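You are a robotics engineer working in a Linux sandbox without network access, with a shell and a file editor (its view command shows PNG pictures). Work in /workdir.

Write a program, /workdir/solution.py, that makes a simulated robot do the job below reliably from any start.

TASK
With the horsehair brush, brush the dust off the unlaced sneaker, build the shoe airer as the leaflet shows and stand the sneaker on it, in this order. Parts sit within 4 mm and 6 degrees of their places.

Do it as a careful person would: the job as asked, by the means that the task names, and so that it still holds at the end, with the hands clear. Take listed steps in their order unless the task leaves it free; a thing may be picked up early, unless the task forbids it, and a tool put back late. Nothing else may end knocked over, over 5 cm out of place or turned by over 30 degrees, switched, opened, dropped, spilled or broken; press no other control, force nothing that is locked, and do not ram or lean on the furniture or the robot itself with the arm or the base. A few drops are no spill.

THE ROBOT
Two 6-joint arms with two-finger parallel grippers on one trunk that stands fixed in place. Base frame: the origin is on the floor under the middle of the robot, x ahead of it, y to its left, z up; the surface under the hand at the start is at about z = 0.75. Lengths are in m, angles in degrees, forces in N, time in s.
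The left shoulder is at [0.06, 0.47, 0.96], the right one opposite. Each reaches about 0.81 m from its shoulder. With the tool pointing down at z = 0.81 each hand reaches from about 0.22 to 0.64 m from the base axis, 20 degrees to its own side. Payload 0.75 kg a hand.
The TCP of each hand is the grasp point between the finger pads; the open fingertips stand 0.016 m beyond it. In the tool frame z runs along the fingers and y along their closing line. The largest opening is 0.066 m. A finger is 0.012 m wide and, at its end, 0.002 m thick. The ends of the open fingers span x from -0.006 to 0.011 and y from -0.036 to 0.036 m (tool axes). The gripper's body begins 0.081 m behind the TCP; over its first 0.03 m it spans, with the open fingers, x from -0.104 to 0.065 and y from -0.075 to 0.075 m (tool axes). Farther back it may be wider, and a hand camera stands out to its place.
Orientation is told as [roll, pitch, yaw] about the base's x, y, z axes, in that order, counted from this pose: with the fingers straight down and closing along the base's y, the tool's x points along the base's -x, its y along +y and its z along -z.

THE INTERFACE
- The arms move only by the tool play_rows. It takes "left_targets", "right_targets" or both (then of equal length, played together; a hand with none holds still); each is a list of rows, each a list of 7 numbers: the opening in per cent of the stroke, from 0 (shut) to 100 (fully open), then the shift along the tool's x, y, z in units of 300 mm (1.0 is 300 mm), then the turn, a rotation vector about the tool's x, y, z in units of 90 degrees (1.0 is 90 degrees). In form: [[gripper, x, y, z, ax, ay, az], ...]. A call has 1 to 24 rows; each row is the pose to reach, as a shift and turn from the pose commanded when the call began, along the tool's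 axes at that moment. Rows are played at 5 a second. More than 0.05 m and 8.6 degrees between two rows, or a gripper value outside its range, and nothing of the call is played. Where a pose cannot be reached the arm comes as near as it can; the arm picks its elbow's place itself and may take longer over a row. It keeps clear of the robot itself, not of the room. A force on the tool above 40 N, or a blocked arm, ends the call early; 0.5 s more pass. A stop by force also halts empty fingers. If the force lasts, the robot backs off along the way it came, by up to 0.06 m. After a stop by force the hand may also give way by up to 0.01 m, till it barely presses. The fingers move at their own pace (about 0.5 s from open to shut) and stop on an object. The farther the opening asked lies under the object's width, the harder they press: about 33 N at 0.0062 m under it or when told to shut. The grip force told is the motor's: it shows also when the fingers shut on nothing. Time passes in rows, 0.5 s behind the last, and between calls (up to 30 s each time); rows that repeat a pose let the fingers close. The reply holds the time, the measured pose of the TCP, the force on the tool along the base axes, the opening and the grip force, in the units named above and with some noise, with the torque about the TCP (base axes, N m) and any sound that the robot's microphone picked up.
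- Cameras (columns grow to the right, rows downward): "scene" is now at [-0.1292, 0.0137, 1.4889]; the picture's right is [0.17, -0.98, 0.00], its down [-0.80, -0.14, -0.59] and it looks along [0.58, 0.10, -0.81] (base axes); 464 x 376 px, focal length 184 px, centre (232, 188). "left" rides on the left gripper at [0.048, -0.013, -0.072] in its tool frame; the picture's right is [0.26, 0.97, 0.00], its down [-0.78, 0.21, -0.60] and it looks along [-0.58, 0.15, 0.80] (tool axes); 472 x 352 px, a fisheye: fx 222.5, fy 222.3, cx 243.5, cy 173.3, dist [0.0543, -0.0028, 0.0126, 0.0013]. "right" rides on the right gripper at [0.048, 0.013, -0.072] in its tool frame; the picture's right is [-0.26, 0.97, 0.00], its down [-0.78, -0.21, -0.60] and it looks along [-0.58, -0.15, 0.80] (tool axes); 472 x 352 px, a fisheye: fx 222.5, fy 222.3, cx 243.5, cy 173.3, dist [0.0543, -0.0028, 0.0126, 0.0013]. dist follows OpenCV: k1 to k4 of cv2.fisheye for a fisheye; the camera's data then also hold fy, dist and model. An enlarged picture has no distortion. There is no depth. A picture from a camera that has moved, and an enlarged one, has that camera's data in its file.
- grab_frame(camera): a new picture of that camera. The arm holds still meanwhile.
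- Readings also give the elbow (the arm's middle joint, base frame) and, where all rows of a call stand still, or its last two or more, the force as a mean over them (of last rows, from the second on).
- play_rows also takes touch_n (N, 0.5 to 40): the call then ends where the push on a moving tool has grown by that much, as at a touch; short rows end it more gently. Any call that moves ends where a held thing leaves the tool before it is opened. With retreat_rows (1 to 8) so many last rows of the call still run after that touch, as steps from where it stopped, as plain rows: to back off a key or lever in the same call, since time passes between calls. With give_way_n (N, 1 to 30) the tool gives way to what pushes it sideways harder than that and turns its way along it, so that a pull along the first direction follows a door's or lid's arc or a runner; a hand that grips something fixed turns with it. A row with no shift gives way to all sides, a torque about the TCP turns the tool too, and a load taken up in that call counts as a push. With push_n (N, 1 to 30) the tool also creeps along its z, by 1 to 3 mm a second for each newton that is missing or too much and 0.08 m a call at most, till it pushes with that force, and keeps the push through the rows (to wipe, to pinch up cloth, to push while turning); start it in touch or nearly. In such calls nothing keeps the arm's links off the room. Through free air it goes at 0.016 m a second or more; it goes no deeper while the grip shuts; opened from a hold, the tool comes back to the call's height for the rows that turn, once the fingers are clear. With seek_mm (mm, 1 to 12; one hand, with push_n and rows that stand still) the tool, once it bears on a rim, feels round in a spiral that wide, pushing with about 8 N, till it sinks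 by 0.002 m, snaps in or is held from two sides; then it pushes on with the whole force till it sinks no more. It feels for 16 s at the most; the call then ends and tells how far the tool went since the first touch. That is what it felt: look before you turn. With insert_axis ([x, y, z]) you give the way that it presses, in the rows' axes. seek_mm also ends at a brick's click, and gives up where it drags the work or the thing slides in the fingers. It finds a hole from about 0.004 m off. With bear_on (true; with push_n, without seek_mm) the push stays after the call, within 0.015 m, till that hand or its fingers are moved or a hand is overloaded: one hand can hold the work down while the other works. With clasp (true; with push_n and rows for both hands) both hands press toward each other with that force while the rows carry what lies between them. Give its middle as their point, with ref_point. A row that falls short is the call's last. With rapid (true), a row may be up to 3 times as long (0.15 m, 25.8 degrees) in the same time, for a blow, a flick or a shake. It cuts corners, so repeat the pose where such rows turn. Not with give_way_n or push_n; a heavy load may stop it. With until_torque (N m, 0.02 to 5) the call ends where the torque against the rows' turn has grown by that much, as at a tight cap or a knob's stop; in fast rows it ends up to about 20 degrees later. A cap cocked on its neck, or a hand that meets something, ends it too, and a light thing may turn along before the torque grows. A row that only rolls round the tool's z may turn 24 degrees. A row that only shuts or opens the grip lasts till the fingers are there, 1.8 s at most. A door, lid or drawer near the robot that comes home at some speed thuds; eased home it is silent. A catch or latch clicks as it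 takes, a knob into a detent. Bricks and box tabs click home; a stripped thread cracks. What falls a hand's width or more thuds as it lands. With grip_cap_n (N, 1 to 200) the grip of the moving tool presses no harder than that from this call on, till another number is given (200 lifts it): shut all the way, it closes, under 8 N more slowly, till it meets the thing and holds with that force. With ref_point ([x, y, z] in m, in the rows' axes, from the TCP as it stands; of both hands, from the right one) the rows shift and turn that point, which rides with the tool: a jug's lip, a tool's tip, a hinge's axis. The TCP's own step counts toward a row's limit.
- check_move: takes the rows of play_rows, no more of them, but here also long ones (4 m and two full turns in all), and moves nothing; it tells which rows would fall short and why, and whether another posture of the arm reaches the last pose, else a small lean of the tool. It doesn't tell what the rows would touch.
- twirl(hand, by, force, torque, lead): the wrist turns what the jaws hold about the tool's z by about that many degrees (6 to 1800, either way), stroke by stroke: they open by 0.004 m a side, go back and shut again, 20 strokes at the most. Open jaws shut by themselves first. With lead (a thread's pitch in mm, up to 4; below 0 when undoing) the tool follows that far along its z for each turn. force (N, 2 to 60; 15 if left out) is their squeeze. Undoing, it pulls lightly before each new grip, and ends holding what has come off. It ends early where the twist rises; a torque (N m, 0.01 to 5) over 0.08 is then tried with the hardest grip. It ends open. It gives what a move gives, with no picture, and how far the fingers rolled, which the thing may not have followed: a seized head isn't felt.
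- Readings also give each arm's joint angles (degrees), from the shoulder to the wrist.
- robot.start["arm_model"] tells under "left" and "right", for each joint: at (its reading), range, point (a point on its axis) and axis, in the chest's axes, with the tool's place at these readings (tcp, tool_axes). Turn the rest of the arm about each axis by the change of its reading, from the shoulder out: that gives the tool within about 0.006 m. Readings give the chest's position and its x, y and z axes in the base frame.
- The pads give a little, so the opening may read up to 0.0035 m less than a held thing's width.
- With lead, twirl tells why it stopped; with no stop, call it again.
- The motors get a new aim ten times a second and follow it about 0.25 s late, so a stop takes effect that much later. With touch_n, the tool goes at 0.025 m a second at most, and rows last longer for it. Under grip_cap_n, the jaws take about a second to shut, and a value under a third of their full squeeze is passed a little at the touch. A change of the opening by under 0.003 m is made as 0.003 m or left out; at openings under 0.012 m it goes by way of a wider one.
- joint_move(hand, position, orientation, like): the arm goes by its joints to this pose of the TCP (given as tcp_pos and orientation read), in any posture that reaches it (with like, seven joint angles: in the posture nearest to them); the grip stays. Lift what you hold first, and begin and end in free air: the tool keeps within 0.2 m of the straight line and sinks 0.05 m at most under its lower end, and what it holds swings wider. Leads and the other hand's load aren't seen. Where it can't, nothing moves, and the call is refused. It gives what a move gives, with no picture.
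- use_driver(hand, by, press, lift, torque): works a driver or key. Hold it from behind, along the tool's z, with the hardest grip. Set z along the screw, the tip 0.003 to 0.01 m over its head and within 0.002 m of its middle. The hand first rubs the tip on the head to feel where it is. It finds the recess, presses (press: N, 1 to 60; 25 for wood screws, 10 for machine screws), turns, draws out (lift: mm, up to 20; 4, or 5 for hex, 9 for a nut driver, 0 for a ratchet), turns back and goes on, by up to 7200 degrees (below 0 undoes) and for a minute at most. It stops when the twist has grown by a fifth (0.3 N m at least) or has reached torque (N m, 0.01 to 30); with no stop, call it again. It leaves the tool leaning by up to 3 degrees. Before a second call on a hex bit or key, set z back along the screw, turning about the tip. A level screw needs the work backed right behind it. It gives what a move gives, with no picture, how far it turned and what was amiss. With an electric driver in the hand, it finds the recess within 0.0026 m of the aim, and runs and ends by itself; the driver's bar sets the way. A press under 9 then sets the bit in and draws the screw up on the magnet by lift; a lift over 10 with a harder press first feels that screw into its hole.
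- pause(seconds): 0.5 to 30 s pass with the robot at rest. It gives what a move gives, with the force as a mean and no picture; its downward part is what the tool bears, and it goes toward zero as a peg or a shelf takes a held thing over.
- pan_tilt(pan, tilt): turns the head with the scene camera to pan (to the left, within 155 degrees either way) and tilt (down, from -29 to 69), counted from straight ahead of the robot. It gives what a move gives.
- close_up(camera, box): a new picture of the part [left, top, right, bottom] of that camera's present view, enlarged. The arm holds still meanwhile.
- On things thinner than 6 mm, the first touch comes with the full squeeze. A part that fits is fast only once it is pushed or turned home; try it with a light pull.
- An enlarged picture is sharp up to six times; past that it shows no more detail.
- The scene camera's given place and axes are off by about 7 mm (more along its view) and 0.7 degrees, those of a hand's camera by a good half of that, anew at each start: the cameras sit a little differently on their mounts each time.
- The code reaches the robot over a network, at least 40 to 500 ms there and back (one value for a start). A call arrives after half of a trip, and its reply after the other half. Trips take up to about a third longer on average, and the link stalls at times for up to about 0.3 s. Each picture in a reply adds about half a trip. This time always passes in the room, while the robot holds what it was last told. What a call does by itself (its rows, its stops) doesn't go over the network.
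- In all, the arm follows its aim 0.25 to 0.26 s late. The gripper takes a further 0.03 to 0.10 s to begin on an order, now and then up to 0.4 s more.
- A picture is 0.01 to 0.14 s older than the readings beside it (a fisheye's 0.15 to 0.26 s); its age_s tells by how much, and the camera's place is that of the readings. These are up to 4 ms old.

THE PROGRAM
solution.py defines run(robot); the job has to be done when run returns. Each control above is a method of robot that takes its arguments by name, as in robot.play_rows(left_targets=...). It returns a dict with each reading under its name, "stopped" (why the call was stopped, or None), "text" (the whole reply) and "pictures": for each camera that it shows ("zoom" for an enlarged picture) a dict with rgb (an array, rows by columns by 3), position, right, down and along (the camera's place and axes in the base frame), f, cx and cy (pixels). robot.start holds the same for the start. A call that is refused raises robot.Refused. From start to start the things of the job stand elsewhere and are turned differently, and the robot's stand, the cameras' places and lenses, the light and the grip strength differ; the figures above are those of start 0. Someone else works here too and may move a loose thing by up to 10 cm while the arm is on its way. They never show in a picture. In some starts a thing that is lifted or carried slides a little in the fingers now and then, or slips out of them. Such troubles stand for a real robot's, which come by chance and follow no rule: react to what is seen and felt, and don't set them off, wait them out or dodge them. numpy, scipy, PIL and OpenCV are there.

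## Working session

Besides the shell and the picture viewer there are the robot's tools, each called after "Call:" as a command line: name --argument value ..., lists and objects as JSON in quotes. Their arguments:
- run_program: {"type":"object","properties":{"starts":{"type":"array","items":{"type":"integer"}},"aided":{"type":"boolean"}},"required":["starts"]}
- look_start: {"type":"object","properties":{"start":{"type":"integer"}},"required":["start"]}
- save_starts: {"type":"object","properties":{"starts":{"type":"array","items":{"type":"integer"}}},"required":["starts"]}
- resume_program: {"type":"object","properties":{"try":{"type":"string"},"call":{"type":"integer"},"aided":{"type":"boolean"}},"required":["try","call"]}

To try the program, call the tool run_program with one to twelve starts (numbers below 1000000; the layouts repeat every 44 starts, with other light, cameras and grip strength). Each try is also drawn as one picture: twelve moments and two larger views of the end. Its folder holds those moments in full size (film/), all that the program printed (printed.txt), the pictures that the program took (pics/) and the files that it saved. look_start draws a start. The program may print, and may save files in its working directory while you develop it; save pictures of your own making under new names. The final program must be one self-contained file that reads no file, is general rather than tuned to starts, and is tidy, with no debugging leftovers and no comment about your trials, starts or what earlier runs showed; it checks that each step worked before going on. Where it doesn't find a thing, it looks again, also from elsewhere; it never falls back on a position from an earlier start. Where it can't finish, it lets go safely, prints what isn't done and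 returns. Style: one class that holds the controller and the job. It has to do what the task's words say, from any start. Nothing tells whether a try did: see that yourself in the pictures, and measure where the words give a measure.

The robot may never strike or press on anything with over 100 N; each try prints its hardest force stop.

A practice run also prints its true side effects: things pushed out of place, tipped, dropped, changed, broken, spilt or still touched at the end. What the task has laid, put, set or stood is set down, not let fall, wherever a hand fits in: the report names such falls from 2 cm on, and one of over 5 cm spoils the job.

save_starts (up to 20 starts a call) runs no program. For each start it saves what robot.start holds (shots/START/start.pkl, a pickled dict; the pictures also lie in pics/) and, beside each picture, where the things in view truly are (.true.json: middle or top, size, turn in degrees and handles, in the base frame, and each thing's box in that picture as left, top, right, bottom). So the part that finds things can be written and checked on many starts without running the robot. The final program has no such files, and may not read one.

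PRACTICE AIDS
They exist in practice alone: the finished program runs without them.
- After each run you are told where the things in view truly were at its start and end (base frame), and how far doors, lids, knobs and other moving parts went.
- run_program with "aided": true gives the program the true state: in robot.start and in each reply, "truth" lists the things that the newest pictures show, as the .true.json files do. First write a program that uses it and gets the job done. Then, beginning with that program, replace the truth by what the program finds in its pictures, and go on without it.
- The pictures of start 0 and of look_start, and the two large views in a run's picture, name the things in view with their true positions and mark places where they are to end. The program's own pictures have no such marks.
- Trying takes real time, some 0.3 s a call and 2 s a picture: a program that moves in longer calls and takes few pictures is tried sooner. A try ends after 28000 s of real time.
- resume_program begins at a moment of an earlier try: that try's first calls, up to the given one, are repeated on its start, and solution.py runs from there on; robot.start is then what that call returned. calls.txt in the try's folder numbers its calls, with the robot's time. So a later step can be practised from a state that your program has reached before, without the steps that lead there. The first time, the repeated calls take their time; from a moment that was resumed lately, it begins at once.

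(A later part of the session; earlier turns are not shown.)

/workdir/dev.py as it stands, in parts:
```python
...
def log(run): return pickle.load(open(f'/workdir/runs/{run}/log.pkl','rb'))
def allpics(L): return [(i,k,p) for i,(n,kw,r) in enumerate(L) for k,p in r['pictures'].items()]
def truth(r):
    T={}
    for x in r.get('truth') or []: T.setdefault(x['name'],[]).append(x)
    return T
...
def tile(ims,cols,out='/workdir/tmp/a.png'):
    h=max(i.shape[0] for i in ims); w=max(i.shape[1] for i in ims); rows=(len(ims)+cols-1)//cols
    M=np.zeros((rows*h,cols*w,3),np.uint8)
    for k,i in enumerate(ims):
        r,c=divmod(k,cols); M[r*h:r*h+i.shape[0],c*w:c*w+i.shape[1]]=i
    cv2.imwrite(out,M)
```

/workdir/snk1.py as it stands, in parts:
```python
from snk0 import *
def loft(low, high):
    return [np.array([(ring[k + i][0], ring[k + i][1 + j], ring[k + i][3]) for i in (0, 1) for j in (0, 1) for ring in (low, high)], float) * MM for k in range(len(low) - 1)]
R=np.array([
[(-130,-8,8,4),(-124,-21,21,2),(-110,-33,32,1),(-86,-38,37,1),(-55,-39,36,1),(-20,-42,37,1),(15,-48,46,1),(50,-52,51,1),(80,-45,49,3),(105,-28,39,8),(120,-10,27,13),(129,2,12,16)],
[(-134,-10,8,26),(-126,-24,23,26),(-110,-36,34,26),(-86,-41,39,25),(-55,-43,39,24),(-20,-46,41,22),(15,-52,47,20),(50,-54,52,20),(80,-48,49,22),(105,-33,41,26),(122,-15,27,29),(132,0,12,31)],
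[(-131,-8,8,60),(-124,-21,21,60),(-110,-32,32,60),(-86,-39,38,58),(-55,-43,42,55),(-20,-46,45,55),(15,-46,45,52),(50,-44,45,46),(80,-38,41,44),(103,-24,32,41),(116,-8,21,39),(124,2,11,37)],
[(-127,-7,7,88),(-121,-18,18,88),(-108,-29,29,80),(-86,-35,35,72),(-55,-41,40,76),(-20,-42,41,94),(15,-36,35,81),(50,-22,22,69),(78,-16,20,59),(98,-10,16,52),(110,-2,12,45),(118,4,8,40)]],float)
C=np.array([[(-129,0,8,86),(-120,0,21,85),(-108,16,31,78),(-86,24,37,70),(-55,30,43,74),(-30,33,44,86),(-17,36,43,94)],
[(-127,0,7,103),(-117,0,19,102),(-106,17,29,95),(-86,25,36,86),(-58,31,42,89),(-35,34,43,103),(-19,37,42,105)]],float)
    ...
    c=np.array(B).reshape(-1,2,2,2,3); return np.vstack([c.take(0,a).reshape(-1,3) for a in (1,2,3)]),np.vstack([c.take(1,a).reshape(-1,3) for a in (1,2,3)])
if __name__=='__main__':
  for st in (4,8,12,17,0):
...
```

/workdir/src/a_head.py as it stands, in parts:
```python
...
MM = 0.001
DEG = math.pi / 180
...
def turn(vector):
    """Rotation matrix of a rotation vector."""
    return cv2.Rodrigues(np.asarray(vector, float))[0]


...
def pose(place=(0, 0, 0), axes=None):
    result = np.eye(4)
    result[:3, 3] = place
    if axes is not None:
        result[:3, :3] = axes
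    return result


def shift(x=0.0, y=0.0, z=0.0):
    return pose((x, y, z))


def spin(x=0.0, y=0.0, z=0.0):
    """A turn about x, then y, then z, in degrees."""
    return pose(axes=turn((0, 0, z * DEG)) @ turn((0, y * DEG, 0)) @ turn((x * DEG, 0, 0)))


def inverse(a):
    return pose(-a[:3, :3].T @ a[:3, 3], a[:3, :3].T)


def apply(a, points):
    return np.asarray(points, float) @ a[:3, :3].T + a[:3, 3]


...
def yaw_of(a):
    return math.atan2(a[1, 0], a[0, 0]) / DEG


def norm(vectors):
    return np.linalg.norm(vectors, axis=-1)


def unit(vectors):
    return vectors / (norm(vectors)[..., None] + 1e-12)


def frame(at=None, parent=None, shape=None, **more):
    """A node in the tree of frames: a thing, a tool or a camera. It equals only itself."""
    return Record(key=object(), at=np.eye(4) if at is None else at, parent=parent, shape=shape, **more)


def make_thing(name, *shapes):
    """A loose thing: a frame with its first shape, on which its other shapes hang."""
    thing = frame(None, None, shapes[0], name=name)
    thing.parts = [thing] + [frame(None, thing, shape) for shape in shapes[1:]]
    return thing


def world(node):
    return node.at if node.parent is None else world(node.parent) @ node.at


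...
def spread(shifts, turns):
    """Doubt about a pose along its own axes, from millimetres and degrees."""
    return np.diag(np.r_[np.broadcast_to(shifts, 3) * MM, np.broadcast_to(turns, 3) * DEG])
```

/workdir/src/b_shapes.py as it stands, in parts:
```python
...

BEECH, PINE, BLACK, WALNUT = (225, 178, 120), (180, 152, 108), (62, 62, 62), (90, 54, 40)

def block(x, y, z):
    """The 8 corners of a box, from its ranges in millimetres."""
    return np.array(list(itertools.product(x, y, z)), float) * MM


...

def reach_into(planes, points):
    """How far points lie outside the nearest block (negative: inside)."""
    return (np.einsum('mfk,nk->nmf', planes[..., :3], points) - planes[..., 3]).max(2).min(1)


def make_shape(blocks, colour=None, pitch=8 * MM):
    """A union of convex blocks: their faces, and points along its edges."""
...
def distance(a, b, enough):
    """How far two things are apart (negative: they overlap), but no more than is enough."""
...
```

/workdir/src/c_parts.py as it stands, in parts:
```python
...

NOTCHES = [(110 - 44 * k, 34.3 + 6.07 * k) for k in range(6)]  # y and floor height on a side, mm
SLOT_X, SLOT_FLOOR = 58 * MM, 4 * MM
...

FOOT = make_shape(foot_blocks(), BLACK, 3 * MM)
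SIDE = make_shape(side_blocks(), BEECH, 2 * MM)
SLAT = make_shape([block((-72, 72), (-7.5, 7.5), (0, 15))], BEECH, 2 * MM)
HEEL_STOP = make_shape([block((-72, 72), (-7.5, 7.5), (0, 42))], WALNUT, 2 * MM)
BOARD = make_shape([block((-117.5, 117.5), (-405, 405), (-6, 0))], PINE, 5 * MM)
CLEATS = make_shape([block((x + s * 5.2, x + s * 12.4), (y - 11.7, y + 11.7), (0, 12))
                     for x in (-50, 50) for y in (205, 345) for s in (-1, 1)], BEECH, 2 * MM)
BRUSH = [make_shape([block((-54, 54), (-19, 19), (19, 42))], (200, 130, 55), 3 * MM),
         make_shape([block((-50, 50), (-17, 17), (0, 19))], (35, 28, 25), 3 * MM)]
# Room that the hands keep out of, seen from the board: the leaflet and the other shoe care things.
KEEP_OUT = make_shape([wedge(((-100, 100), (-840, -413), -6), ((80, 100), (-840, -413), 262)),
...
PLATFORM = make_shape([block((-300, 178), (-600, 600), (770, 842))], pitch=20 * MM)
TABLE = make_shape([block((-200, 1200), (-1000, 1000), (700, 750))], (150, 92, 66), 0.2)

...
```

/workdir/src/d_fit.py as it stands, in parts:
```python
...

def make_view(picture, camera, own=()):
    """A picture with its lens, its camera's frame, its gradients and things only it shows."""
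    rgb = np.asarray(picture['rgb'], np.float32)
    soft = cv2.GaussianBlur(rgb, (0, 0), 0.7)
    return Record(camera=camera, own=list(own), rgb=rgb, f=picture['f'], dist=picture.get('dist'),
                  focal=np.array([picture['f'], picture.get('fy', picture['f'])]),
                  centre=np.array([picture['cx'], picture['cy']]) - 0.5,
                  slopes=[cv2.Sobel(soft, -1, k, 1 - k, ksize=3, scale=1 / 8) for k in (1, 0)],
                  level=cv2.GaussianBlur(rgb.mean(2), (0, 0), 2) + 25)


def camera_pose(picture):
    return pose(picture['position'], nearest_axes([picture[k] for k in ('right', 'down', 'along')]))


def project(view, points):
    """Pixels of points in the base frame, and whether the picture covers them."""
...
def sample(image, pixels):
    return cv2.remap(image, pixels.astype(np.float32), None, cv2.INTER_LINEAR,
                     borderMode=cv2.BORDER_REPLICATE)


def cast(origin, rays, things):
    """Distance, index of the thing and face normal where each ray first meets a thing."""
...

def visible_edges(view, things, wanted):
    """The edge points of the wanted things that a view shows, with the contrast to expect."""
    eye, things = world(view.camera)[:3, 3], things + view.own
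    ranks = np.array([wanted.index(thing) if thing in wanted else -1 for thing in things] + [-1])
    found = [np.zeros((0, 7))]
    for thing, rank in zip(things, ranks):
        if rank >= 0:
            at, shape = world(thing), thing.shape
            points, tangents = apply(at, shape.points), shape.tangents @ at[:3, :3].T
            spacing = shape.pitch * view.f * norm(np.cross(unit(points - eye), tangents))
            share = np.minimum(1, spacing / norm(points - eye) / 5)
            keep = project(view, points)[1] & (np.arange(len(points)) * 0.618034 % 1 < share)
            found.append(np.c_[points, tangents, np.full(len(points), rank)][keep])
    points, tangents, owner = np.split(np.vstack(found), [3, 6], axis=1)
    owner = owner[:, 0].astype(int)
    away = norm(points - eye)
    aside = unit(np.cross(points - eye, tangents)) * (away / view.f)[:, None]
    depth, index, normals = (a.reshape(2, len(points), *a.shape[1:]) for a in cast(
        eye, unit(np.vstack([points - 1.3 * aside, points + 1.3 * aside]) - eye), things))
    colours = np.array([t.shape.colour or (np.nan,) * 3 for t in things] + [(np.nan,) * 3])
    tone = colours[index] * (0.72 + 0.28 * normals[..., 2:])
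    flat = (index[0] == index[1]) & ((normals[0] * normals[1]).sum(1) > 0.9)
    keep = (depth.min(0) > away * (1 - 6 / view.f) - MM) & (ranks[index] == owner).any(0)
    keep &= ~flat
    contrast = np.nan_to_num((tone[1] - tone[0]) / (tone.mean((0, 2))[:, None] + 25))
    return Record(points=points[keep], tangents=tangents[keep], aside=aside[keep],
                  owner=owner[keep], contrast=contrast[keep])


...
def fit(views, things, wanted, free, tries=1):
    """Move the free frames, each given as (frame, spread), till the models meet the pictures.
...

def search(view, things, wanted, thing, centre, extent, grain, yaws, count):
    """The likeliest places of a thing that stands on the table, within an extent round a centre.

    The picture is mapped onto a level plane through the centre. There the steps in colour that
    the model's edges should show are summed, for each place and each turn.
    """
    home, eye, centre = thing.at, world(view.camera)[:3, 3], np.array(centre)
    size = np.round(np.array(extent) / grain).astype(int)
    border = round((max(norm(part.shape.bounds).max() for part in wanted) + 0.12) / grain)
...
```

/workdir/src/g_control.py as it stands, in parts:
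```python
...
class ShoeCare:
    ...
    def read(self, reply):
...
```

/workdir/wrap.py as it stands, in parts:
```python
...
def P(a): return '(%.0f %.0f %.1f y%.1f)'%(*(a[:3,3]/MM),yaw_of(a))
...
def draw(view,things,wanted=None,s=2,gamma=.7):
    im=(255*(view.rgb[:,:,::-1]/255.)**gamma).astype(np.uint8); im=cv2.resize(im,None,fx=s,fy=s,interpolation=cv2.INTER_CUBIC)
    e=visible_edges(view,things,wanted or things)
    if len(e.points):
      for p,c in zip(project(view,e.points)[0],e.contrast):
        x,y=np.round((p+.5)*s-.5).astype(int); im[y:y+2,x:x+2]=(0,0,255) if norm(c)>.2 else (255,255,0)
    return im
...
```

View /workdir/tmp/a.png

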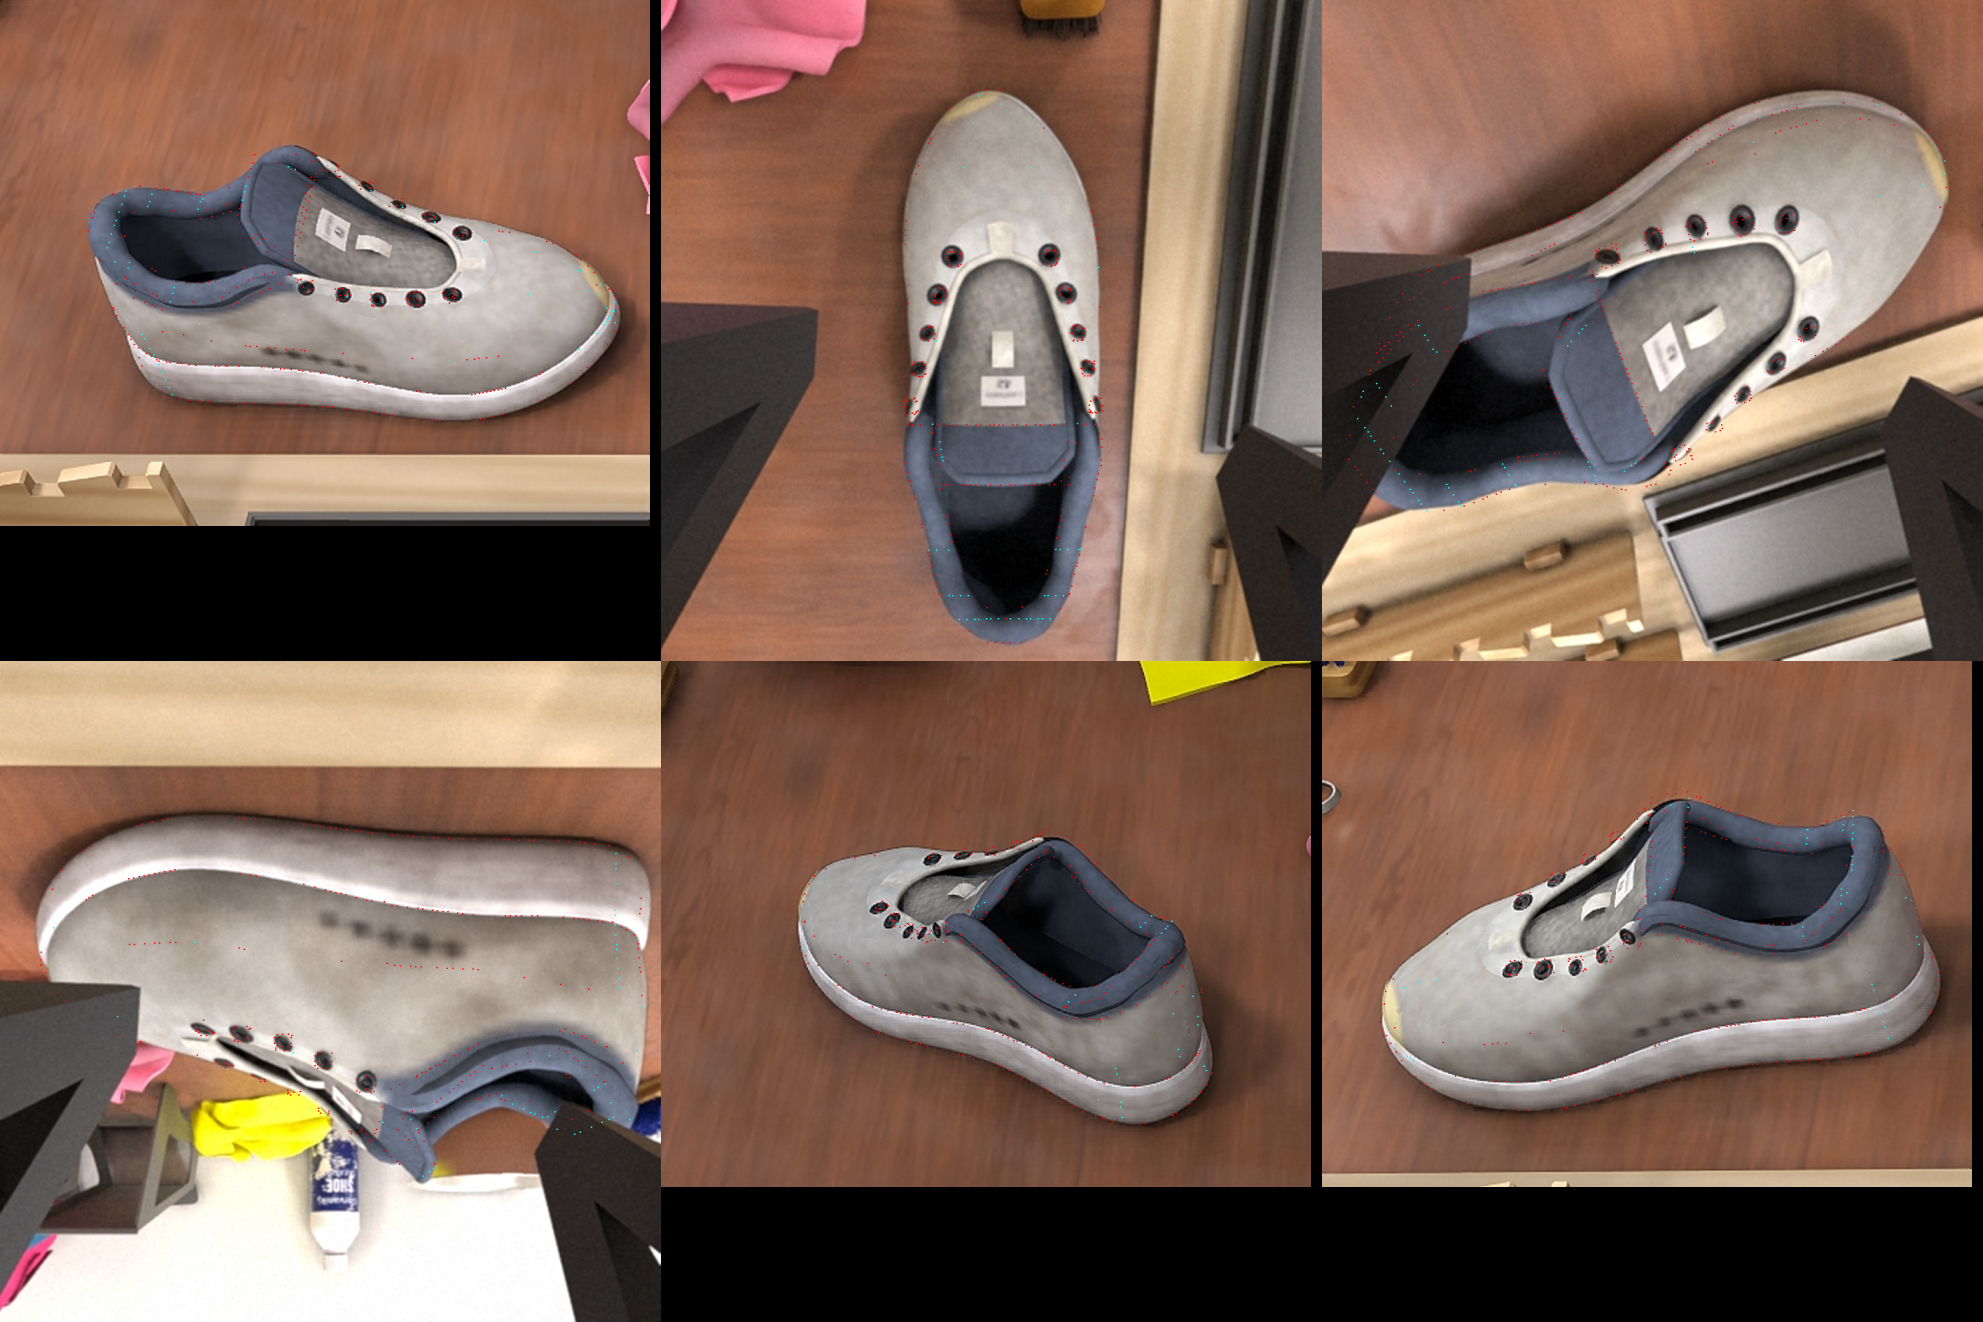

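```bash
cd /workdir; python3 - <<'E'
s=open('src/b_shapes.py').read()
s=s.replace('''def reach_into(''','''def loft(low, high):
    """Blocks between two rings, each a list of stations (x, right y, left y, z) in mm."""
    rings = np.array([low, high], float) * MM
    return [np.array([ring[k + i, [0, 1 + j, 3]] for i in (0, 1) for j in (0, 1) for ring in rings])
            for k in range(len(low) - 1)]


def reach_into(''')
open('src/b_shapes.py','w').write(s)
s=open('src/c_parts.py').read()
s=s.replace('''NOTCHES = [''','''def sneaker_shapes():
    """Sole, upper, collar with tongue, eyelets and the dark inside; the toe points along x."""
    tread, welt, waist, top = np.array([
        [(-134, -10, 11, 6), (-127, -24, 25, 4), (-110, -36, 37, 1), (-86, -39, 40, 1),
         (-55, -40, 38, 1), (-20, -43, 38, 2), (15, -49, 47, 1), (50, -53, 54, 1),
         (80, -48, 52, 3), (107, -32, 41, 7), (122, -14, 28, 12), (131, -2, 13, 15)],
        [(-132, -8, 8, 30), (-125, -23, 23, 31), (-110, -34, 35, 31), (-86, -37, 38, 30),
         (-55, -37, 36, 30), (-20, -40, 36, 27), (15, -47, 44, 22), (50, -50, 51, 19),
         (80, -45, 49, 21), (106, -31, 42, 25), (122, -15, 28, 28), (130, 0, 13, 29)],
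        [(-133, -9, 9, 60), (-126, -23, 22, 60), (-110, -35, 33, 60), (-86, -40, 37, 58),
         (-55, -44, 39, 54), (-20, -48, 42, 55), (15, -49, 46, 51), (50, -49, 49, 46),
         (80, -42, 47, 44), (105, -28, 36, 41), (118, -11, 24, 39), (126, 0, 14, 37)],
        [(-132, -7, 7, 87), (-124, -18, 18, 90), (-108, -28, 29, 82), (-86, -34, 34, 74),
         (-55, -39, 38, 80), (-20, -40, 39, 99), (15, -35, 33, 81), (50, -22, 21, 69),
         (78, -17, 19, 62), (101, -11, 16, 58), (114, -3, 12, 50), (123, 2, 8, 44)]])
    collar = loft([(-127, 0, 10, 92), (-120, 0, 23, 88), (-108, 18, 33, 80), (-87, 28, 39, 75),
                   (-55, 33, 40, 80), (-32, 36, 39, 93), (-18, 37, 40, 99)],
                  [(-127, 0, 11, 103), (-113, 0, 23, 105), (-106, 17, 32, 93), (-85, 25, 39, 81),
                   (-58, 30, 43, 88), (-37, 31, 44, 105), (-19, 33, 42, 109)])
    tongue = loft([(-26, -29, 33, 98), (-20, -30, 30, 105)], [(-42, -25, 25, 124), (-40, -23, 24, 123)])
    eyelets = [block((x - 3.2, x + 3.2), (s * y - 2.6, s * y + 2.6), (z - 2, z + 2.5)) for s in (1, -1)
               for x, y, z in ((51, 22, 67), (35, 29, 72), (18, 34, 78), (3, 38, 86), (-13, 41, 96))]
    inside = loft(*(top[1:6] * (1, 0.8, 0.8, 1) + (0, 0, 0, z) for z in (-3, 2)))
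    return [make_shape(blocks, colour, 2.5 * MM) for blocks, colour in (
        (loft(tread, welt), (225, 220, 220)),
        (loft(welt, waist) + loft(waist, top), (185, 180, 172)),
        (collar + [b * (1, -1, 1) for b in collar] + tongue, (70, 82, 104)),
        (eyelets, (40, 40, 42)), (inside, (18, 20, 26)))]


NOTCHES = [''',1) if 'def sneaker_shapes' not in s else s
s=s.replace('''# Room that''','''SNEAKER = sneaker_shapes()
# Room that''')
open('src/c_parts.py','w').write(s)

s=open('src/d_fit.py').read()
a=s.index('def search(')
s=s[:a]+'''def search(view, things, thing, extent, grain, yaws, count):
    """The likeliest poses of a thing that stands within an extent of where it is put, best first.

    The picture is mapped onto level planes. There the steps in colour that the model's edges
    should show are summed, for each place and each turn.
    """
    home, eye = thing.at, world(view.camera)[:3, 3]
    centre, size = home[:3, 3], np.round(np.array(extent) / grain).astype(int)
    border = round((norm(thing.shape.corners).max() + 0.04) / grain)
    cells = np.stack(np.meshgrid(*(np.arange(-n - border, n + border + 1) for n in size), [0],
                                 indexing='ij'), -1)[:, :, 0] * grain
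    soft = cv2.GaussianBlur(view.rgb, (0, 0), 0.5 * grain * view.f / norm(centre - eye))
    levels = centre + np.arange(0.008, 0.14, 0.016)[:, None] * (0, 0, 1)
    planes = [np.log(sample(soft, project(view, level + cells)[0]) + 25) for level in levels]
    scores = np.zeros((len(yaws), *2 * size + 1), np.float32)
    for score, yaw in zip(scores, yaws):
        thing.at = pose(centre, spin(z=yaw)[:3, :3] @ home[:3, :3])
        edges = visible_edges(view, things, thing.parts)
        clear = np.flatnonzero(norm(edges.contrast) > 0.15)
        for k in clear[np.linspace(0, len(clear) - 1, 80 if len(clear) else 0).astype(int)]:
            level = np.abs(levels[:, 2] - edges.points[k, 2]).argmin()
            rays = edges.points[k] + np.outer((0, 1), edges.aside[k]) - eye
            spot, beside = (eye - centre + rays * (levels[level] - eye)[2] / rays[:, 2:])[:, :2] / grain
            (a, b), (c, d) = (np.round(spot + border + s * unit(beside - spot)).astype(int)
                              for s in (1.5, -1.5))
            plane, (rows, columns), contrast = planes[level], score.shape, edges.contrast[k]
            step = plane[a:a + rows, b:b + columns] - plane[c:c + rows, d:d + columns]
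            score += np.clip(step @ np.float32(unit(contrast) / (0.1 + 0.2 * norm(contrast))), -0.5, 1)
    thing.at, places = home, []
    for _ in range(count):
        k, row, column = np.unravel_index(scores.argmax(), scores.shape)
        x, y = (np.array([row, column]) - size) * grain
        places.append(pose(centre + (x, y, 0), spin(z=yaws[k])[:3, :3] @ home[:3, :3]))
        near = np.abs(np.sin((np.array(yaws) - yaws[k]) * DEG)) < 0.4
        scores[near, max(row - 8, 0):row + 9, max(column - 8, 0):column + 9] = -np.inf
    return places


'''
open('src/d_fit.py','w').write(s)
E
cat > t5.py <<'E'
from dev import *
ON_TABLE = spread([3, 3, 0], [0, 0, 2])
def find(view,room,known,thing,centre,extent,grain,yaws,count=5):
    things=room+[p for k in known+[thing] for p in k.parts]; thing.at=shift(*centre); out=[]
    for thing.at in search(view,things,thing,extent,grain,yaws,count):
        if any(distance(thing,k,0)<-3*MM for k in known): continue
        r=fit([view],things,thing.parts,[(thing,ON_TABLE*grain/.003)],12); out.append((r.met.sum()/max(r.count.sum(),20),int(r.count.sum()),thing.at))
    thing.at=max(out,key=lambda o:o[0])[2]; known.append(thing); return [(round(float(a),2),n,(b[:2,3]*1000).round().astype(int).tolist(),round(yaw_of(b))) for a,n,b in out]
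for st in (0,4,8,12,17):
    L=log(f'006_start{st}'); P=[p for i,k,p in allpics(L)]; T=truth(L[0][2]); head=frame(camera_pose(P[3])); V=[make_view(p,head) for p in P[3:]]
    f=np.array(T['airer foot'][0]['centre']); f[2]=.756; B=make_thing('b',BOARD,CLEATS); B.at=shift(*f); F=make_thing('f',FOOT); F.at=B.at.copy(); room=[frame(shape=TABLE),frame(shape=PLATFORM)]; known=[B,F]
    for x in (-.05,.05): k=make_thing('s',SIDE); k.at=B.at@shift(x,.275); known.append(k)
    W=[p for k in known for p in k.parts]; fit(V[1:5],room+W,W,[(head,spread([6,6,12],.6))],64); print('start',st)
    for name,shapes,c,ext,g,yaws,v,n in (('heel stop',[HEEL_STOP],f+(.02,-.3,0),(.13,.17),.003,np.arange(0,180,6),1,1),('airer slat',[SLAT],f+(.02,-.27,0),(.13,.15),.002,np.arange(0,180,4),4,5),('horsehair brush',BRUSH,f+(.2,-.1,-.006),(.15,.2),.003,np.arange(0,180,8),1,1),('unlaced sneaker',SNEAKER,f+(.25,.13,-.006),(.15,.25),.004,np.arange(0,360,8),1,1)):
        print('  ',name,[(x['centre'][:2],x['yaw']) for x in T.get(name,[])])
        for _ in range(n):
            t0=time.time(); r=find(V[v],room,known,make_thing(name,*shapes),c,ext,g,yaws,9 if n>1 else 4)
            if _ in (0,4): print('     ',r[:7],round(time.time()-t0,1))
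E
./py t5.py
```

```text
start 0
   heel stop [([0.392, -0.296], -89.0)]
      [(0.52, 27, [451, -234], 156), (0.37, 30, [316, -107], 0), (0.66, 35, [382, -296], 5)] 0.3
   airer slat [([0.315, -0.257], -90.0), ([0.416, -0.153], 174.0), ([0.303, -0.199], -75.0), ([0.315, -0.128], -90.0), ([0.315, -0.085], -90.0)]
      [(0.93, 98, [303, -199], 15), (0.96, 102, [416, -153], 84), (0.96, 70, [315, -85], 0), (0.97, 69, [315, -128], 0), (0.85, 94, [315, -256], 0), (0.71, 97, [327, -192], 15), (0.78, 102, [414, -169], 84)] 0.5
      [(0.93, 98, [303, -199], 15), (0.0, 0, [317, -128], 0), (0.0, 0, [315, -85], 0), (0.05, 1, [417, -153], 84), (0.85, 94, [315, -256], 0), (0.54, 70, [316, -105], 0), (0.71, 97, [327, -192], 15)] 0.5
   horsehair brush [([0.508, -0.012], -95.0)]
      [(0.88, 48, [509, -9], 82), (0.71, 48, [507, -36], 87), (0.58, 31, [544, 14], 169)] 0.2
   unlaced sneaker [([0.512, 0.236], -89.0)]
      [(0.68, 122, [513, 235], -88), (0.33, 118, [504, 372], 96), (0.33, 122, [556, 230], -61)] 0.6
start 4
   heel stop [([0.315, -0.3], -90.0)]
      [(0.96, 45, [315, -301], 0), (0.58, 33, [347, -106], 6), (0.76, 38, [269, -301], 0), (0.7, 43, [340, -301], 0)] 0.2
   airer slat [([0.315, -0.257], -90.0), ([0.315, -0.214], -90.0), ([0.315, -0.171], -90.0), ([0.315, -0.128], -90.0), ([0.359, -0.089], -83.0)]
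      [(0.99, 111, [315, -214], 0), (0.96, 111, [315, -171], 0), (0.95, 111, [315, -257], 0), (0.96, 80, [359, -89], 7), (0.99, 80, [315, -128], 0), (0.67, 111, [321, -276], 0), (0.76, 111, [322, -233], 0)] 0.5
      [(0.0, 0, [315, -214], 0), (0.95, 111, [315, -257], 0), (0.0, 0, [315, -128], 0), (0.0, 0, [315, -171], 0), (0.0, 0, [360, -89], 7), (0.67, 86, [298, -234], 180), (0.61, 99, [281, -276], 180)] 0.5
   horsehair brush [([0.496, -0.023], -79.0)]
      [(0.87, 55, [497, -23], 102), (0.7, 56, [492, 2], 98)] 0.2
   unlaced sneaker [([0.571, 0.218], 58.0)]
      [(0.74, 136, [575, 221], 58), (0.31, 125, [602, 181], 14), (0.27, 128, [598, 171], -16)] 0.7
start 8
   heel stop [([0.315, -0.35], -90.0)]
      [(0.93, 43, [315, -350], 0), (0.67, 42, [344, -350], 0), (0.42, 33, [313, -157], 0)] 0.2
   airer slat [([0.315, -0.307], -90.0), ([0.315, -0.264], -90.0), ([0.315, -0.221], -90.0), ([0.315, -0.178], -90.0), ([0.315, -0.135], -90.0)]
      [(0.94, 111, [315, -264], 0), (0.87, 111, [315, -178], 0), (0.97, 111, [315, -221], 0), (0.94, 109, [315, -307], 0), (0.95, 80, [315, -135], 0), (0.72, 109, [323, -284], 0), (0.53, 107, [319, -328], 0)] 0.5
      [(0.0, 0, [316, -264], 0), (0.87, 111, [315, -178], 0), (0.0, 0, [315, -307], 0), (0.0, 0, [315, -221], 0), (0.0, 0, [315, -135], 0), (0.62, 81, [287, -283], 0), (0.63, 71, [279, -326], 0)] 0.5
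   horsehair brush [([0.496, -0.069], -103.0)]
      [(0.96, 54, [497, -69], 79), (0.61, 36, [539, -37], 176)] 0.2
   unlaced sneaker [([0.579, 0.115], 0.0)]
      [(0.57, 127, [582, 126], 8), (0.5, 129, [581, 94], -14)] 0.6
start 12
   heel stop [([0.315, -0.2], -90.0)]
      [(0.55, 49, [310, -225], 0), (0.64, 47, [287, -225], 0), (0.47, 36, [277, -13], 0), (0.44, 34, [275, -96], 0)] 0.2
   airer slat [([0.315, -0.157], -90.0), ([0.315, -0.114], -90.0), ([0.315, -0.071], -90.0), ([0.315, -0.028], -90.0), ([0.315, 0.015], -90.0)]
      [(0.98, 91, [315, -114], 0), (0.98, 92, [315, -71], 0), (0.98, 93, [315, -28], 0), (0.94, 90, [315, -157], 0), (0.98, 93, [315, 15], 0), (0.3, 124, [319, -182], 180), (0.43, 93, [317, 37], 0)] 0.5
      [(0.0, 0, [315, -114], 0), (0.0, 0, [315, -71], 0), (0.0, 0, [315, -28], 0), (0.94, 90, [315, -157], 0), (0.0, 0, [315, 15], 0), (0.72, 109, [280, -208], 0), (0.73, 124, [330, -208], 0)] 0.5
   horsehair brush [([0.505, 0.12], -106.0)]
      [(0.89, 57, [505, 120], 74), (0.57, 37, [530, 93], 9), (0.63, 59, [514, 149], 73)] 0.2
   unlaced sneaker [([0.533, 0.345], 97.0)]
      [(0.73, 146, [535, 348], 97), (0.26, 144, [576, 209], -65), (0.29, 139, [564, 305], -10), (0.31, 143, [557, 265], -72)] 0.7
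start 17
   heel stop [([0.415, -0.3], -90.0)]
      [(0.89, 35, [413, -301], 0), (0.69, 36, [381, -301], 0), (0.5, 28, [393, -106], -1), (0.62, 34, [447, -301], 0)] 0.2
   airer slat [([0.415, -0.257], -90.0), ([0.415, -0.214], -90.0), ([0.415, -0.171], -90.0), ([0.415, -0.128], -90.0), ([0.415, -0.085], -90.0)]
      [(0.92, 90, [415, -214], 0), (0.89, 89, [415, -257], 0), (0.93, 71, [415, -171], 0), (0.94, 64, [415, -128], 0), (0.92, 65, [415, -85], 0), (0.73, 89, [421, -233], 0), (0.62, 89, [422, -190], 0)] 0.5
      [(0.5, 11, [415, -216], 0), (0.4, 13, [410, -128], 0), (0.89, 90, [415, -257], 0), (0.5, 12, [415, -172], 0), (0.7, 18, [410, -85], 0), (0.64, 90, [402, -276], 180), (0.55, 74, [382, -233], 180)] 0.5
   horsehair brush [([0.587, -0.017], -86.0)]
      [(0.94, 47, [588, -16], 95), (0.53, 30, [624, -53], 177), (0.76, 46, [590, -42], 95)] 0.2
   unlaced sneaker [([0.651, 0.27], 89.0)]
      [(0.71, 112, [654, 272], 89), (0.42, 120, [628, 265], 110), (0.33, 108, [673, 202], 18), (0.3, 106, [678, 206], -9)] 0.6
```

```bash
cd /workdir; cat > t6.py <<'E'
from dev import *
import json
SH={'heel stop':[HEEL_STOP],'airer slat':[SLAT],'horsehair brush':BRUSH,'unlaced sneaker':SNEAKER,'notched airer side':[SIDE],'airer foot':[FOOT],'airer parts board':[BOARD,CLEATS]}
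def truth_things(T):
    out=[]
    for n,sh in SH.items():
        for x in T.get(n,[]):
            k=make_thing(n,*sh); c=x['centre']; z=.75 if n in('horsehair brush','unlaced sneaker') else .756
            k.at=shift(c[0],c[1],z)@spin(z=x['yaw']+(0 if z==.75 else 90)); out.append(k)
    return out
if __name__=='__main__':
  for run,iv in [(f'006_start{st}',1) for st in (0,4,8,12,17)]:
    L=log(run); P=[p for i,k,p in allpics(L)]; T=truth(L[0][2]); head=frame(camera_pose(P[3])); V=[make_view(p,head) for p in P[3:]]
    K=truth_things(T); W=[p for k in K for p in k.parts]; room=[frame(shape=TABLE),frame(shape=PLATFORM)]; fit(V[1:5],room+W,W,[(head,spread([6,6,12],.6))],64)
    v=V[1]; yy,xx=np.mgrid[:376,:464]; d=unit(np.stack([(xx-v.centre[0])/v.f,(yy-v.centre[1])/v.f,np.ones_like(xx)],-1).reshape(-1,3))@head.at[:3,:3].T
    dep,idx,nn=cast(head.at[:3,3],d,room+W); rgb=v.rgb.reshape(-1,3); names=['table','plat']+[k.name[-9:]+str(i) for k in K for i in range(len(k.parts))]
    med=lambda m:np.median(rgb[m],0); bi=names.index('rts board0'); g=med((idx==bi)&(nn[:,2]>.9))/PINE; print(run,'gain',g)
    s=''
    for n in dict.fromkeys(names):
        m=np.isin(idx,[i for i,x in enumerate(names) if x==n])
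        if n in('plat','rts board1','d sneaker3'): continue
        s+=' %s %s/%s'%(n[-6:],*[np.round(med(m&t)/g).astype(int).tolist() if (m&t).sum()>5 else '' for t in (nn[:,2]>.7,nn[:,2]<=.7)])
    print(s.replace(', ',','))
E
./py t6.py
```

```text
006_start0 gain [0.93 0.85 0.86]
 table [154,107,87]/  stop0 [81,55,38]/[69,45,27]  slat0 [211,171,113]/[134,100,58] brush0 [190,124,56]/[155,98,38] brush1 /[47,24,9] eaker0 /[171,159,138] eaker1 [184,173,149]/[162,148,124] eaker2 [87,92,94]/[84,85,86] eaker4 [39,40,43]/[106,104,95]  side0 [231,196,142]/[157,118,71]  foot0 [103,97,81]/[51,44,34] board0 [180,152,108]/
006_start4 gain [0.81 0.84 0.94]
 table [146,96,69]/  stop0 [84,59,41]/[67,44,28]  slat0 [214,170,113]/[110,81,48] brush0 [186,121,53]/[135,81,31] brush1 /[31,19,12] eaker0 /[171,157,138] eaker1 [197,188,165]/[160,146,125] eaker2 [91,95,98]/[82,83,82] eaker4 [31,34,37]/  side0 [236,195,138]/[153,114,70]  foot0 [102,96,82]/[35,32,26] board0 [180,152,108]/
006_start8 gain [1.05 1.01 1.11]
 table [150,100,71]/  stop0 [88,60,42]/[70,46,28]  slat0 [209,168,111]/[119,87,51] brush0 [181,119,52]/[142,89,36] brush1 /[35,22,14] eaker0 /[143,125,107] eaker1 [175,164,140]/[150,138,113] eaker2 [95,99,101]/[65,65,65] eaker4 [25,26,27]/  side0 [239,204,145]/[157,119,73]  foot0 [101,95,79]/[41,36,27] board0 [180,152,108]/
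006_start12 gain [0.9  0.93 1.05]
 table [150,97,68]/  stop0 [98,70,50]/[88,62,41]  slat0 [228,183,124]/[130,98,61] brush0 [198,132,61]/[159,97,41] brush1 /[37,24,15] eaker0 [249,234,210]/[151,138,121] eaker1 [201,189,165]/[148,134,114] eaker2 [94,98,102]/[79,81,81] eaker4 [34,38,42]/  side0 [224,185,132]/[140,106,66]  foot0 [112,106,90]/[42,40,32] board0 [180,152,108]/
006_start17 gain [0.93 0.93 1.01]
 table [137,97,78]/  stop0 [79,56,40]/[66,45,29]  slat0 [195,155,103]/[128,97,60] brush0 [176,116,53]/[133,80,29] brush1 /[39,21,10] eaker0 /[155,142,124] eaker1 [197,187,163]/[145,133,112] eaker2 [87,87,88]/[74,74,74] eaker4 [40,43,47]/  side0 [220,183,132]/[149,113,68]  foot0 [95,89,75]/[49,45,36] board0 [180,152,108]/[124,87,55]
```

```bash
cd /workdir; python3 - <<'E'
s=open('src/d_fit.py').read()
s=s.replace('''def visible_edges(view''','''def tones(things, index, normals):
    """The colours to expect where rays have met things; not a number where that isn't known."""
    colours = np.array([thing.shape.colour or (np.nan,) * 3 for thing in things] + [(np.nan,) * 3])
    return colours[index] * (0.7 + 0.3 * normals[..., 2:])


def visible_edges(view''')
s=s.replace('''    colours = np.array([t.shape.colour or (np.nan,) * 3 for t in things] + [(np.nan,) * 3])
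    tone = colours[index] * (0.72 + 0.28 * normals[..., 2:])
''','''    tone = tones(things, index, normals)
''')
s=s.replace('''                  owner=owner[keep], contrast=contrast[keep])''','''                  owner=owner[keep], contrast=contrast[keep], tone=tone[:, keep],
                  on_wanted=ranks[index][:, keep] >= 0)''')
a=s.index('def search(')
s=s[:a]+'''def search(view, things, thing, extent, grain, yaws, count):
    """The likeliest poses of a thing that stands within an extent of where it is put, with scores.

    The picture is mapped onto level planes. There the colours and the steps in colour that the
    model should show at its edges are compared, for each place and each turn.
    """
    home, eye = thing.at, world(view.camera)[:3, 3]
    centre, size = home[:3, 3], np.round(np.array(extent) / grain).astype(int)
    border = round((norm(thing.shape.corners).max() + 0.04) / grain)
    cells = np.stack(np.meshgrid(*(np.arange(-n - border, n + border + 1) for n in size), [0],
                                 indexing='ij'), -1)[:, :, 0] * grain
    soft = cv2.GaussianBlur(view.rgb, (0, 0), 0.5 * grain * view.f / norm(centre - eye))
    levels = centre + np.arange(0.008, 0.14, 0.016)[:, None] * (0, 0, 1)
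    planes = [np.log(sample(soft, project(view, level + cells)[0]) + 25) for level in levels]
    rays = unit(levels[0] + cells[::7, ::7].reshape(-1, 3) - eye)
    expected = np.log(tones(things, *cast(eye, rays, things)[1:]) + 25)
    light = np.nanmedian(planes[0][::7, ::7].reshape(-1, 3) - expected, axis=0)
    scores = np.zeros((len(yaws), *2 * size + 1), np.float32)
    for score, yaw in zip(scores, yaws):
        thing.at = pose(centre, spin(z=yaw)[:3, :3] @ home[:3, :3])
        edges = visible_edges(view, things, thing.parts)
        clear = np.flatnonzero(norm(edges.contrast) > 0.15)
        for k in clear[np.linspace(0, len(clear) - 1, 80 if len(clear) else 0).astype(int)]:
            level = np.abs(levels[:, 2] - edges.points[k, 2]).argmin()
            rays = edges.points[k] + np.outer((0, 1), edges.aside[k]) - eye
            spot, beside = (eye - centre + rays * (levels[level] - eye)[2] / rays[:, 2:])[:, :2] / grain
            starts = np.round(spot + border + np.outer((-1.5, 1.5), unit(beside - spot))).astype(int)
            seen = [planes[level][a:a + len(score), b:b + score.shape[1]] for a, b in starts]
            weights = np.float32(unit(edges.contrast[k]) / (0.1 + 0.2 * norm(edges.contrast[k])))
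            side = edges.on_wanted[:, k].argmax()
            wrong = (seen[side] - np.float32(light + np.log(edges.tone[side, k] + 25))) @ HUES
            score += np.clip((seen[1] - seen[0]) @ weights, -0.5, 1) + np.maximum(1 - norm(wrong), -0.5)
    thing.at, places = home, []
    for _ in range(count):
        k, row, column = np.unravel_index(scores.argmax(), scores.shape)
        x, y = (np.array([row, column]) - size) * grain
        places.append((scores.max() / 160, pose(centre + (x, y, 0), spin(z=yaws[k])[:3, :3] @ home[:3, :3])))
        near = np.abs(np.sin((np.array(yaws) - yaws[k]) * DEG)) < 0.4
        scores[near, max(row - 8, 0):row + 9, max(column - 8, 0):column + 9] = -np.inf
    return places


'''
s=s.replace('''def make_view(''','''HUES = np.float32([[0.5, 3, 1.5], [0.5, -3, 1.5], [0.5, 0, -3]])  # weighs hue over brightness


def make_view(''')
open('src/d_fit.py','w').write(s)
s=open('src/b_shapes.py').read()
s=s.replace("BEECH, PINE, BLACK, WALNUT = (225, 178, 120), (180, 152, 108), (62, 62, 62), (90, 54, 40)","BEECH, PINE, SLATE, WALNUT = (220, 176, 118), (180, 152, 108), (75, 71, 62), (88, 60, 40)")
open('src/b_shapes.py','w').write(s)
s=open('src/c_parts.py').read()
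s=s.replace("BLACK, 3","SLATE, 3").replace("(150, 92, 66)","(148, 99, 74)").replace("(200, 130, 55)","(190, 123, 52)").replace("(35, 28, 25)","(48, 30, 18)").replace("(225, 220, 220)","(230, 215, 192)").replace("(185, 180, 172)","(195, 184, 158)").replace("(70, 82, 104)","(93, 97, 100)").replace("(18, 20, 26)","(32, 35, 38)")
open('src/c_parts.py','w').write(s)
s=open('t5.py').read()
s=s.replace("for thing.at in search","for sc,thing.at in search").replace("if any(distance(thing,k,0)<-3*MM for k in known): continue","if any(reach_into(k.shape.planes,apply(inverse(world(k))@thing.at,thing.shape.points*.7+thing.shape.corners.mean(0)*.3)).min()<0 for k in known): continue")
s=s.replace("int(r.count.sum()),thing.at","round(float(sc),2),thing.at").replace("lambda o:o[0]","lambda o:o[0]+o[1]").replace("_ in (0,4)","_==n-1").replace("r[:7]","r[:4]").replace("[(x['centre'][:2],x['yaw']) for x in T.get(name,[])]","[(x['centre'][:2],x['yaw']) for x in T.get(name,[])][:1]")
open('t5.py','w').write(s)
E
./py t5.py
```

```text
start 0
   heel stop [([0.392, -0.296], -89.0)]
      [(0.66, 0.65, [394, -295], 2), (0.5, 0.58, [422, -313], 163), (0.37, 0.57, [428, -291], 6), (0.33, 0.55, [455, -327], 174)] 0.9
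   airer slat [([0.315, -0.257], -90.0)]
      [(0.46, 0.82, [304, -217], 15), (0.41, 0.81, [323, -212], 15), (0.84, 0.81, [315, -256], 0)] 2.5
   horsehair brush [([0.508, -0.012], -95.0)]
      [(0.92, 0.65, [508, -11], 86), (0.71, 0.49, [507, -36], 87), (0.55, 0.48, [545, 17], 175), (0.48, 0.43, [536, -54], 161)] 0.9
   unlaced sneaker [([0.512, 0.236], -89.0)]
      [(0.68, 0.64, [513, 235], -88), (0.37, 0.39, [540, 239], -67), (0.44, 0.34, [516, 269], 73)] 1.6
start 4
   heel stop [([0.315, -0.3], -90.0)]
      [(0.93, 0.85, [315, -301], 0), (0.7, 0.63, [340, -301], 0), (0.55, 0.59, [371, -301], 1), (0.77, 0.59, [286, -301], 1)] 0.9
   airer slat [([0.315, -0.257], -90.0)]
      [(0.95, 0.83, [315, -257], 0), (0.74, 0.67, [336, -257], 0)] 2.5
   horsehair brush [([0.496, -0.023], -79.0)]
      [(0.87, 0.74, [497, -23], 102), (0.66, 0.54, [492, 2], 102), (0.68, 0.49, [502, -48], 103), (0.36, 0.39, [524, 9], 176)] 0.9
   unlaced sneaker [([0.571, 0.218], 58.0)]
      [(0.74, 0.61, [575, 221], 58), (0.34, 0.42, [588, 206], 31), (0.37, 0.33, [552, 231], 76)] 1.6
start 8
   heel stop [([0.315, -0.35], -90.0)]
      [(0.93, 0.86, [315, -350], 0), (0.67, 0.67, [343, -350], 0), (0.8, 0.62, [291, -350], 0), (0.45, 0.6, [369, -353], 176)] 0.9
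   airer slat [([0.315, -0.307], -90.0)]
      [(0.86, 0.83, [315, -178], 0), (0.62, 0.7, [287, -178], 0)] 2.5
   horsehair brush [([0.496, -0.069], -103.0)]
      [(0.94, 0.73, [497, -69], 79), (0.69, 0.51, [492, -93], 79), (0.58, 0.51, [539, -37], 176), (0.6, 0.47, [503, -41], 79)] 0.9
   unlaced sneaker [([0.579, 0.115], 0.0)]
      [(0.7, 0.61, [583, 115], -1), (0.36, 0.33, [578, 142], 20), (0.49, 0.3, [579, 88], -19)] 1.6
start 12
   heel stop [([0.315, -0.2], -90.0)]
      [(0.53, 0.57, [316, -206], 174), (0.18, 0.55, [411, -212], 162), (0.12, 0.51, [449, -217], 167), (0.41, 0.49, [346, -210], 178)] 0.9
   airer slat [([0.315, -0.157], -90.0)]
      [(0.94, 0.86, [315, -157], 0), (0.66, 0.69, [349, -157], 0)] 2.5
   horsehair brush [([0.505, 0.12], -106.0)]
      [(0.93, 0.7, [506, 121], 73), (0.69, 0.53, [499, 96], 78), (0.61, 0.44, [514, 149], 73), (0.54, 0.42, [530, 93], 9)] 1.0
   unlaced sneaker [([0.533, 0.345], 97.0)]
      [(0.73, 0.6, [535, 348], 97), (0.37, 0.39, [566, 365], 75), (0.28, 0.37, [496, 331], 127), (0.27, 0.33, [573, 286], 8)] 1.8
start 17
   heel stop [([0.415, -0.3], -90.0)]
      [(0.89, 0.77, [413, -301], 0), (0.48, 0.61, [444, -303], 175), (0.69, 0.6, [381, -301], 0), (0.41, 0.56, [471, -304], 175)] 0.9
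   airer slat [([0.415, -0.257], -90.0)]
      [(0.88, 0.81, [415, -257], 0), (0.6, 0.69, [446, -257], 0), (0.55, 0.67, [382, -233], 180)] 3.4
   horsehair brush [([0.587, -0.017], -86.0)]
      [(0.94, 0.69, [588, -16], 95), (0.74, 0.5, [589, -42], 95), (0.6, 0.49, [624, -52], 177), (0.57, 0.45, [620, 8], 176)] 1.2
   unlaced sneaker [([0.651, 0.27], 89.0)]
      [(0.72, 0.66, [654, 272], 89), (0.42, 0.45, [627, 267], 110), (0.35, 0.38, [679, 268], 65), (0.37, 0.36, [678, 262], 29)] 2.1
```

```bash
cd /workdir; cat > tmp/v3.py <<'E'
from t6 import *
ims=[]
for st in (12,0):
    L=log(f'006_start{st}'); P=[p for i,k,p in allpics(L)]; T=truth(L[0][2]); head=frame(camera_pose(P[3])); V=[make_view(p,head) for p in P[3:]]
    K=truth_things(T); W=[p for k in K for p in k.parts]; room=[frame(shape=TABLE),frame(shape=PLATFORM)]; fit(V[1:5],room+W,W,[(head,spread([6,6,12],.6))],64)
    ims.append(draw(V[4],room+W,W))
tile(ims,2)
E
./py tmp/v3.py
```

```text
(no output)
```

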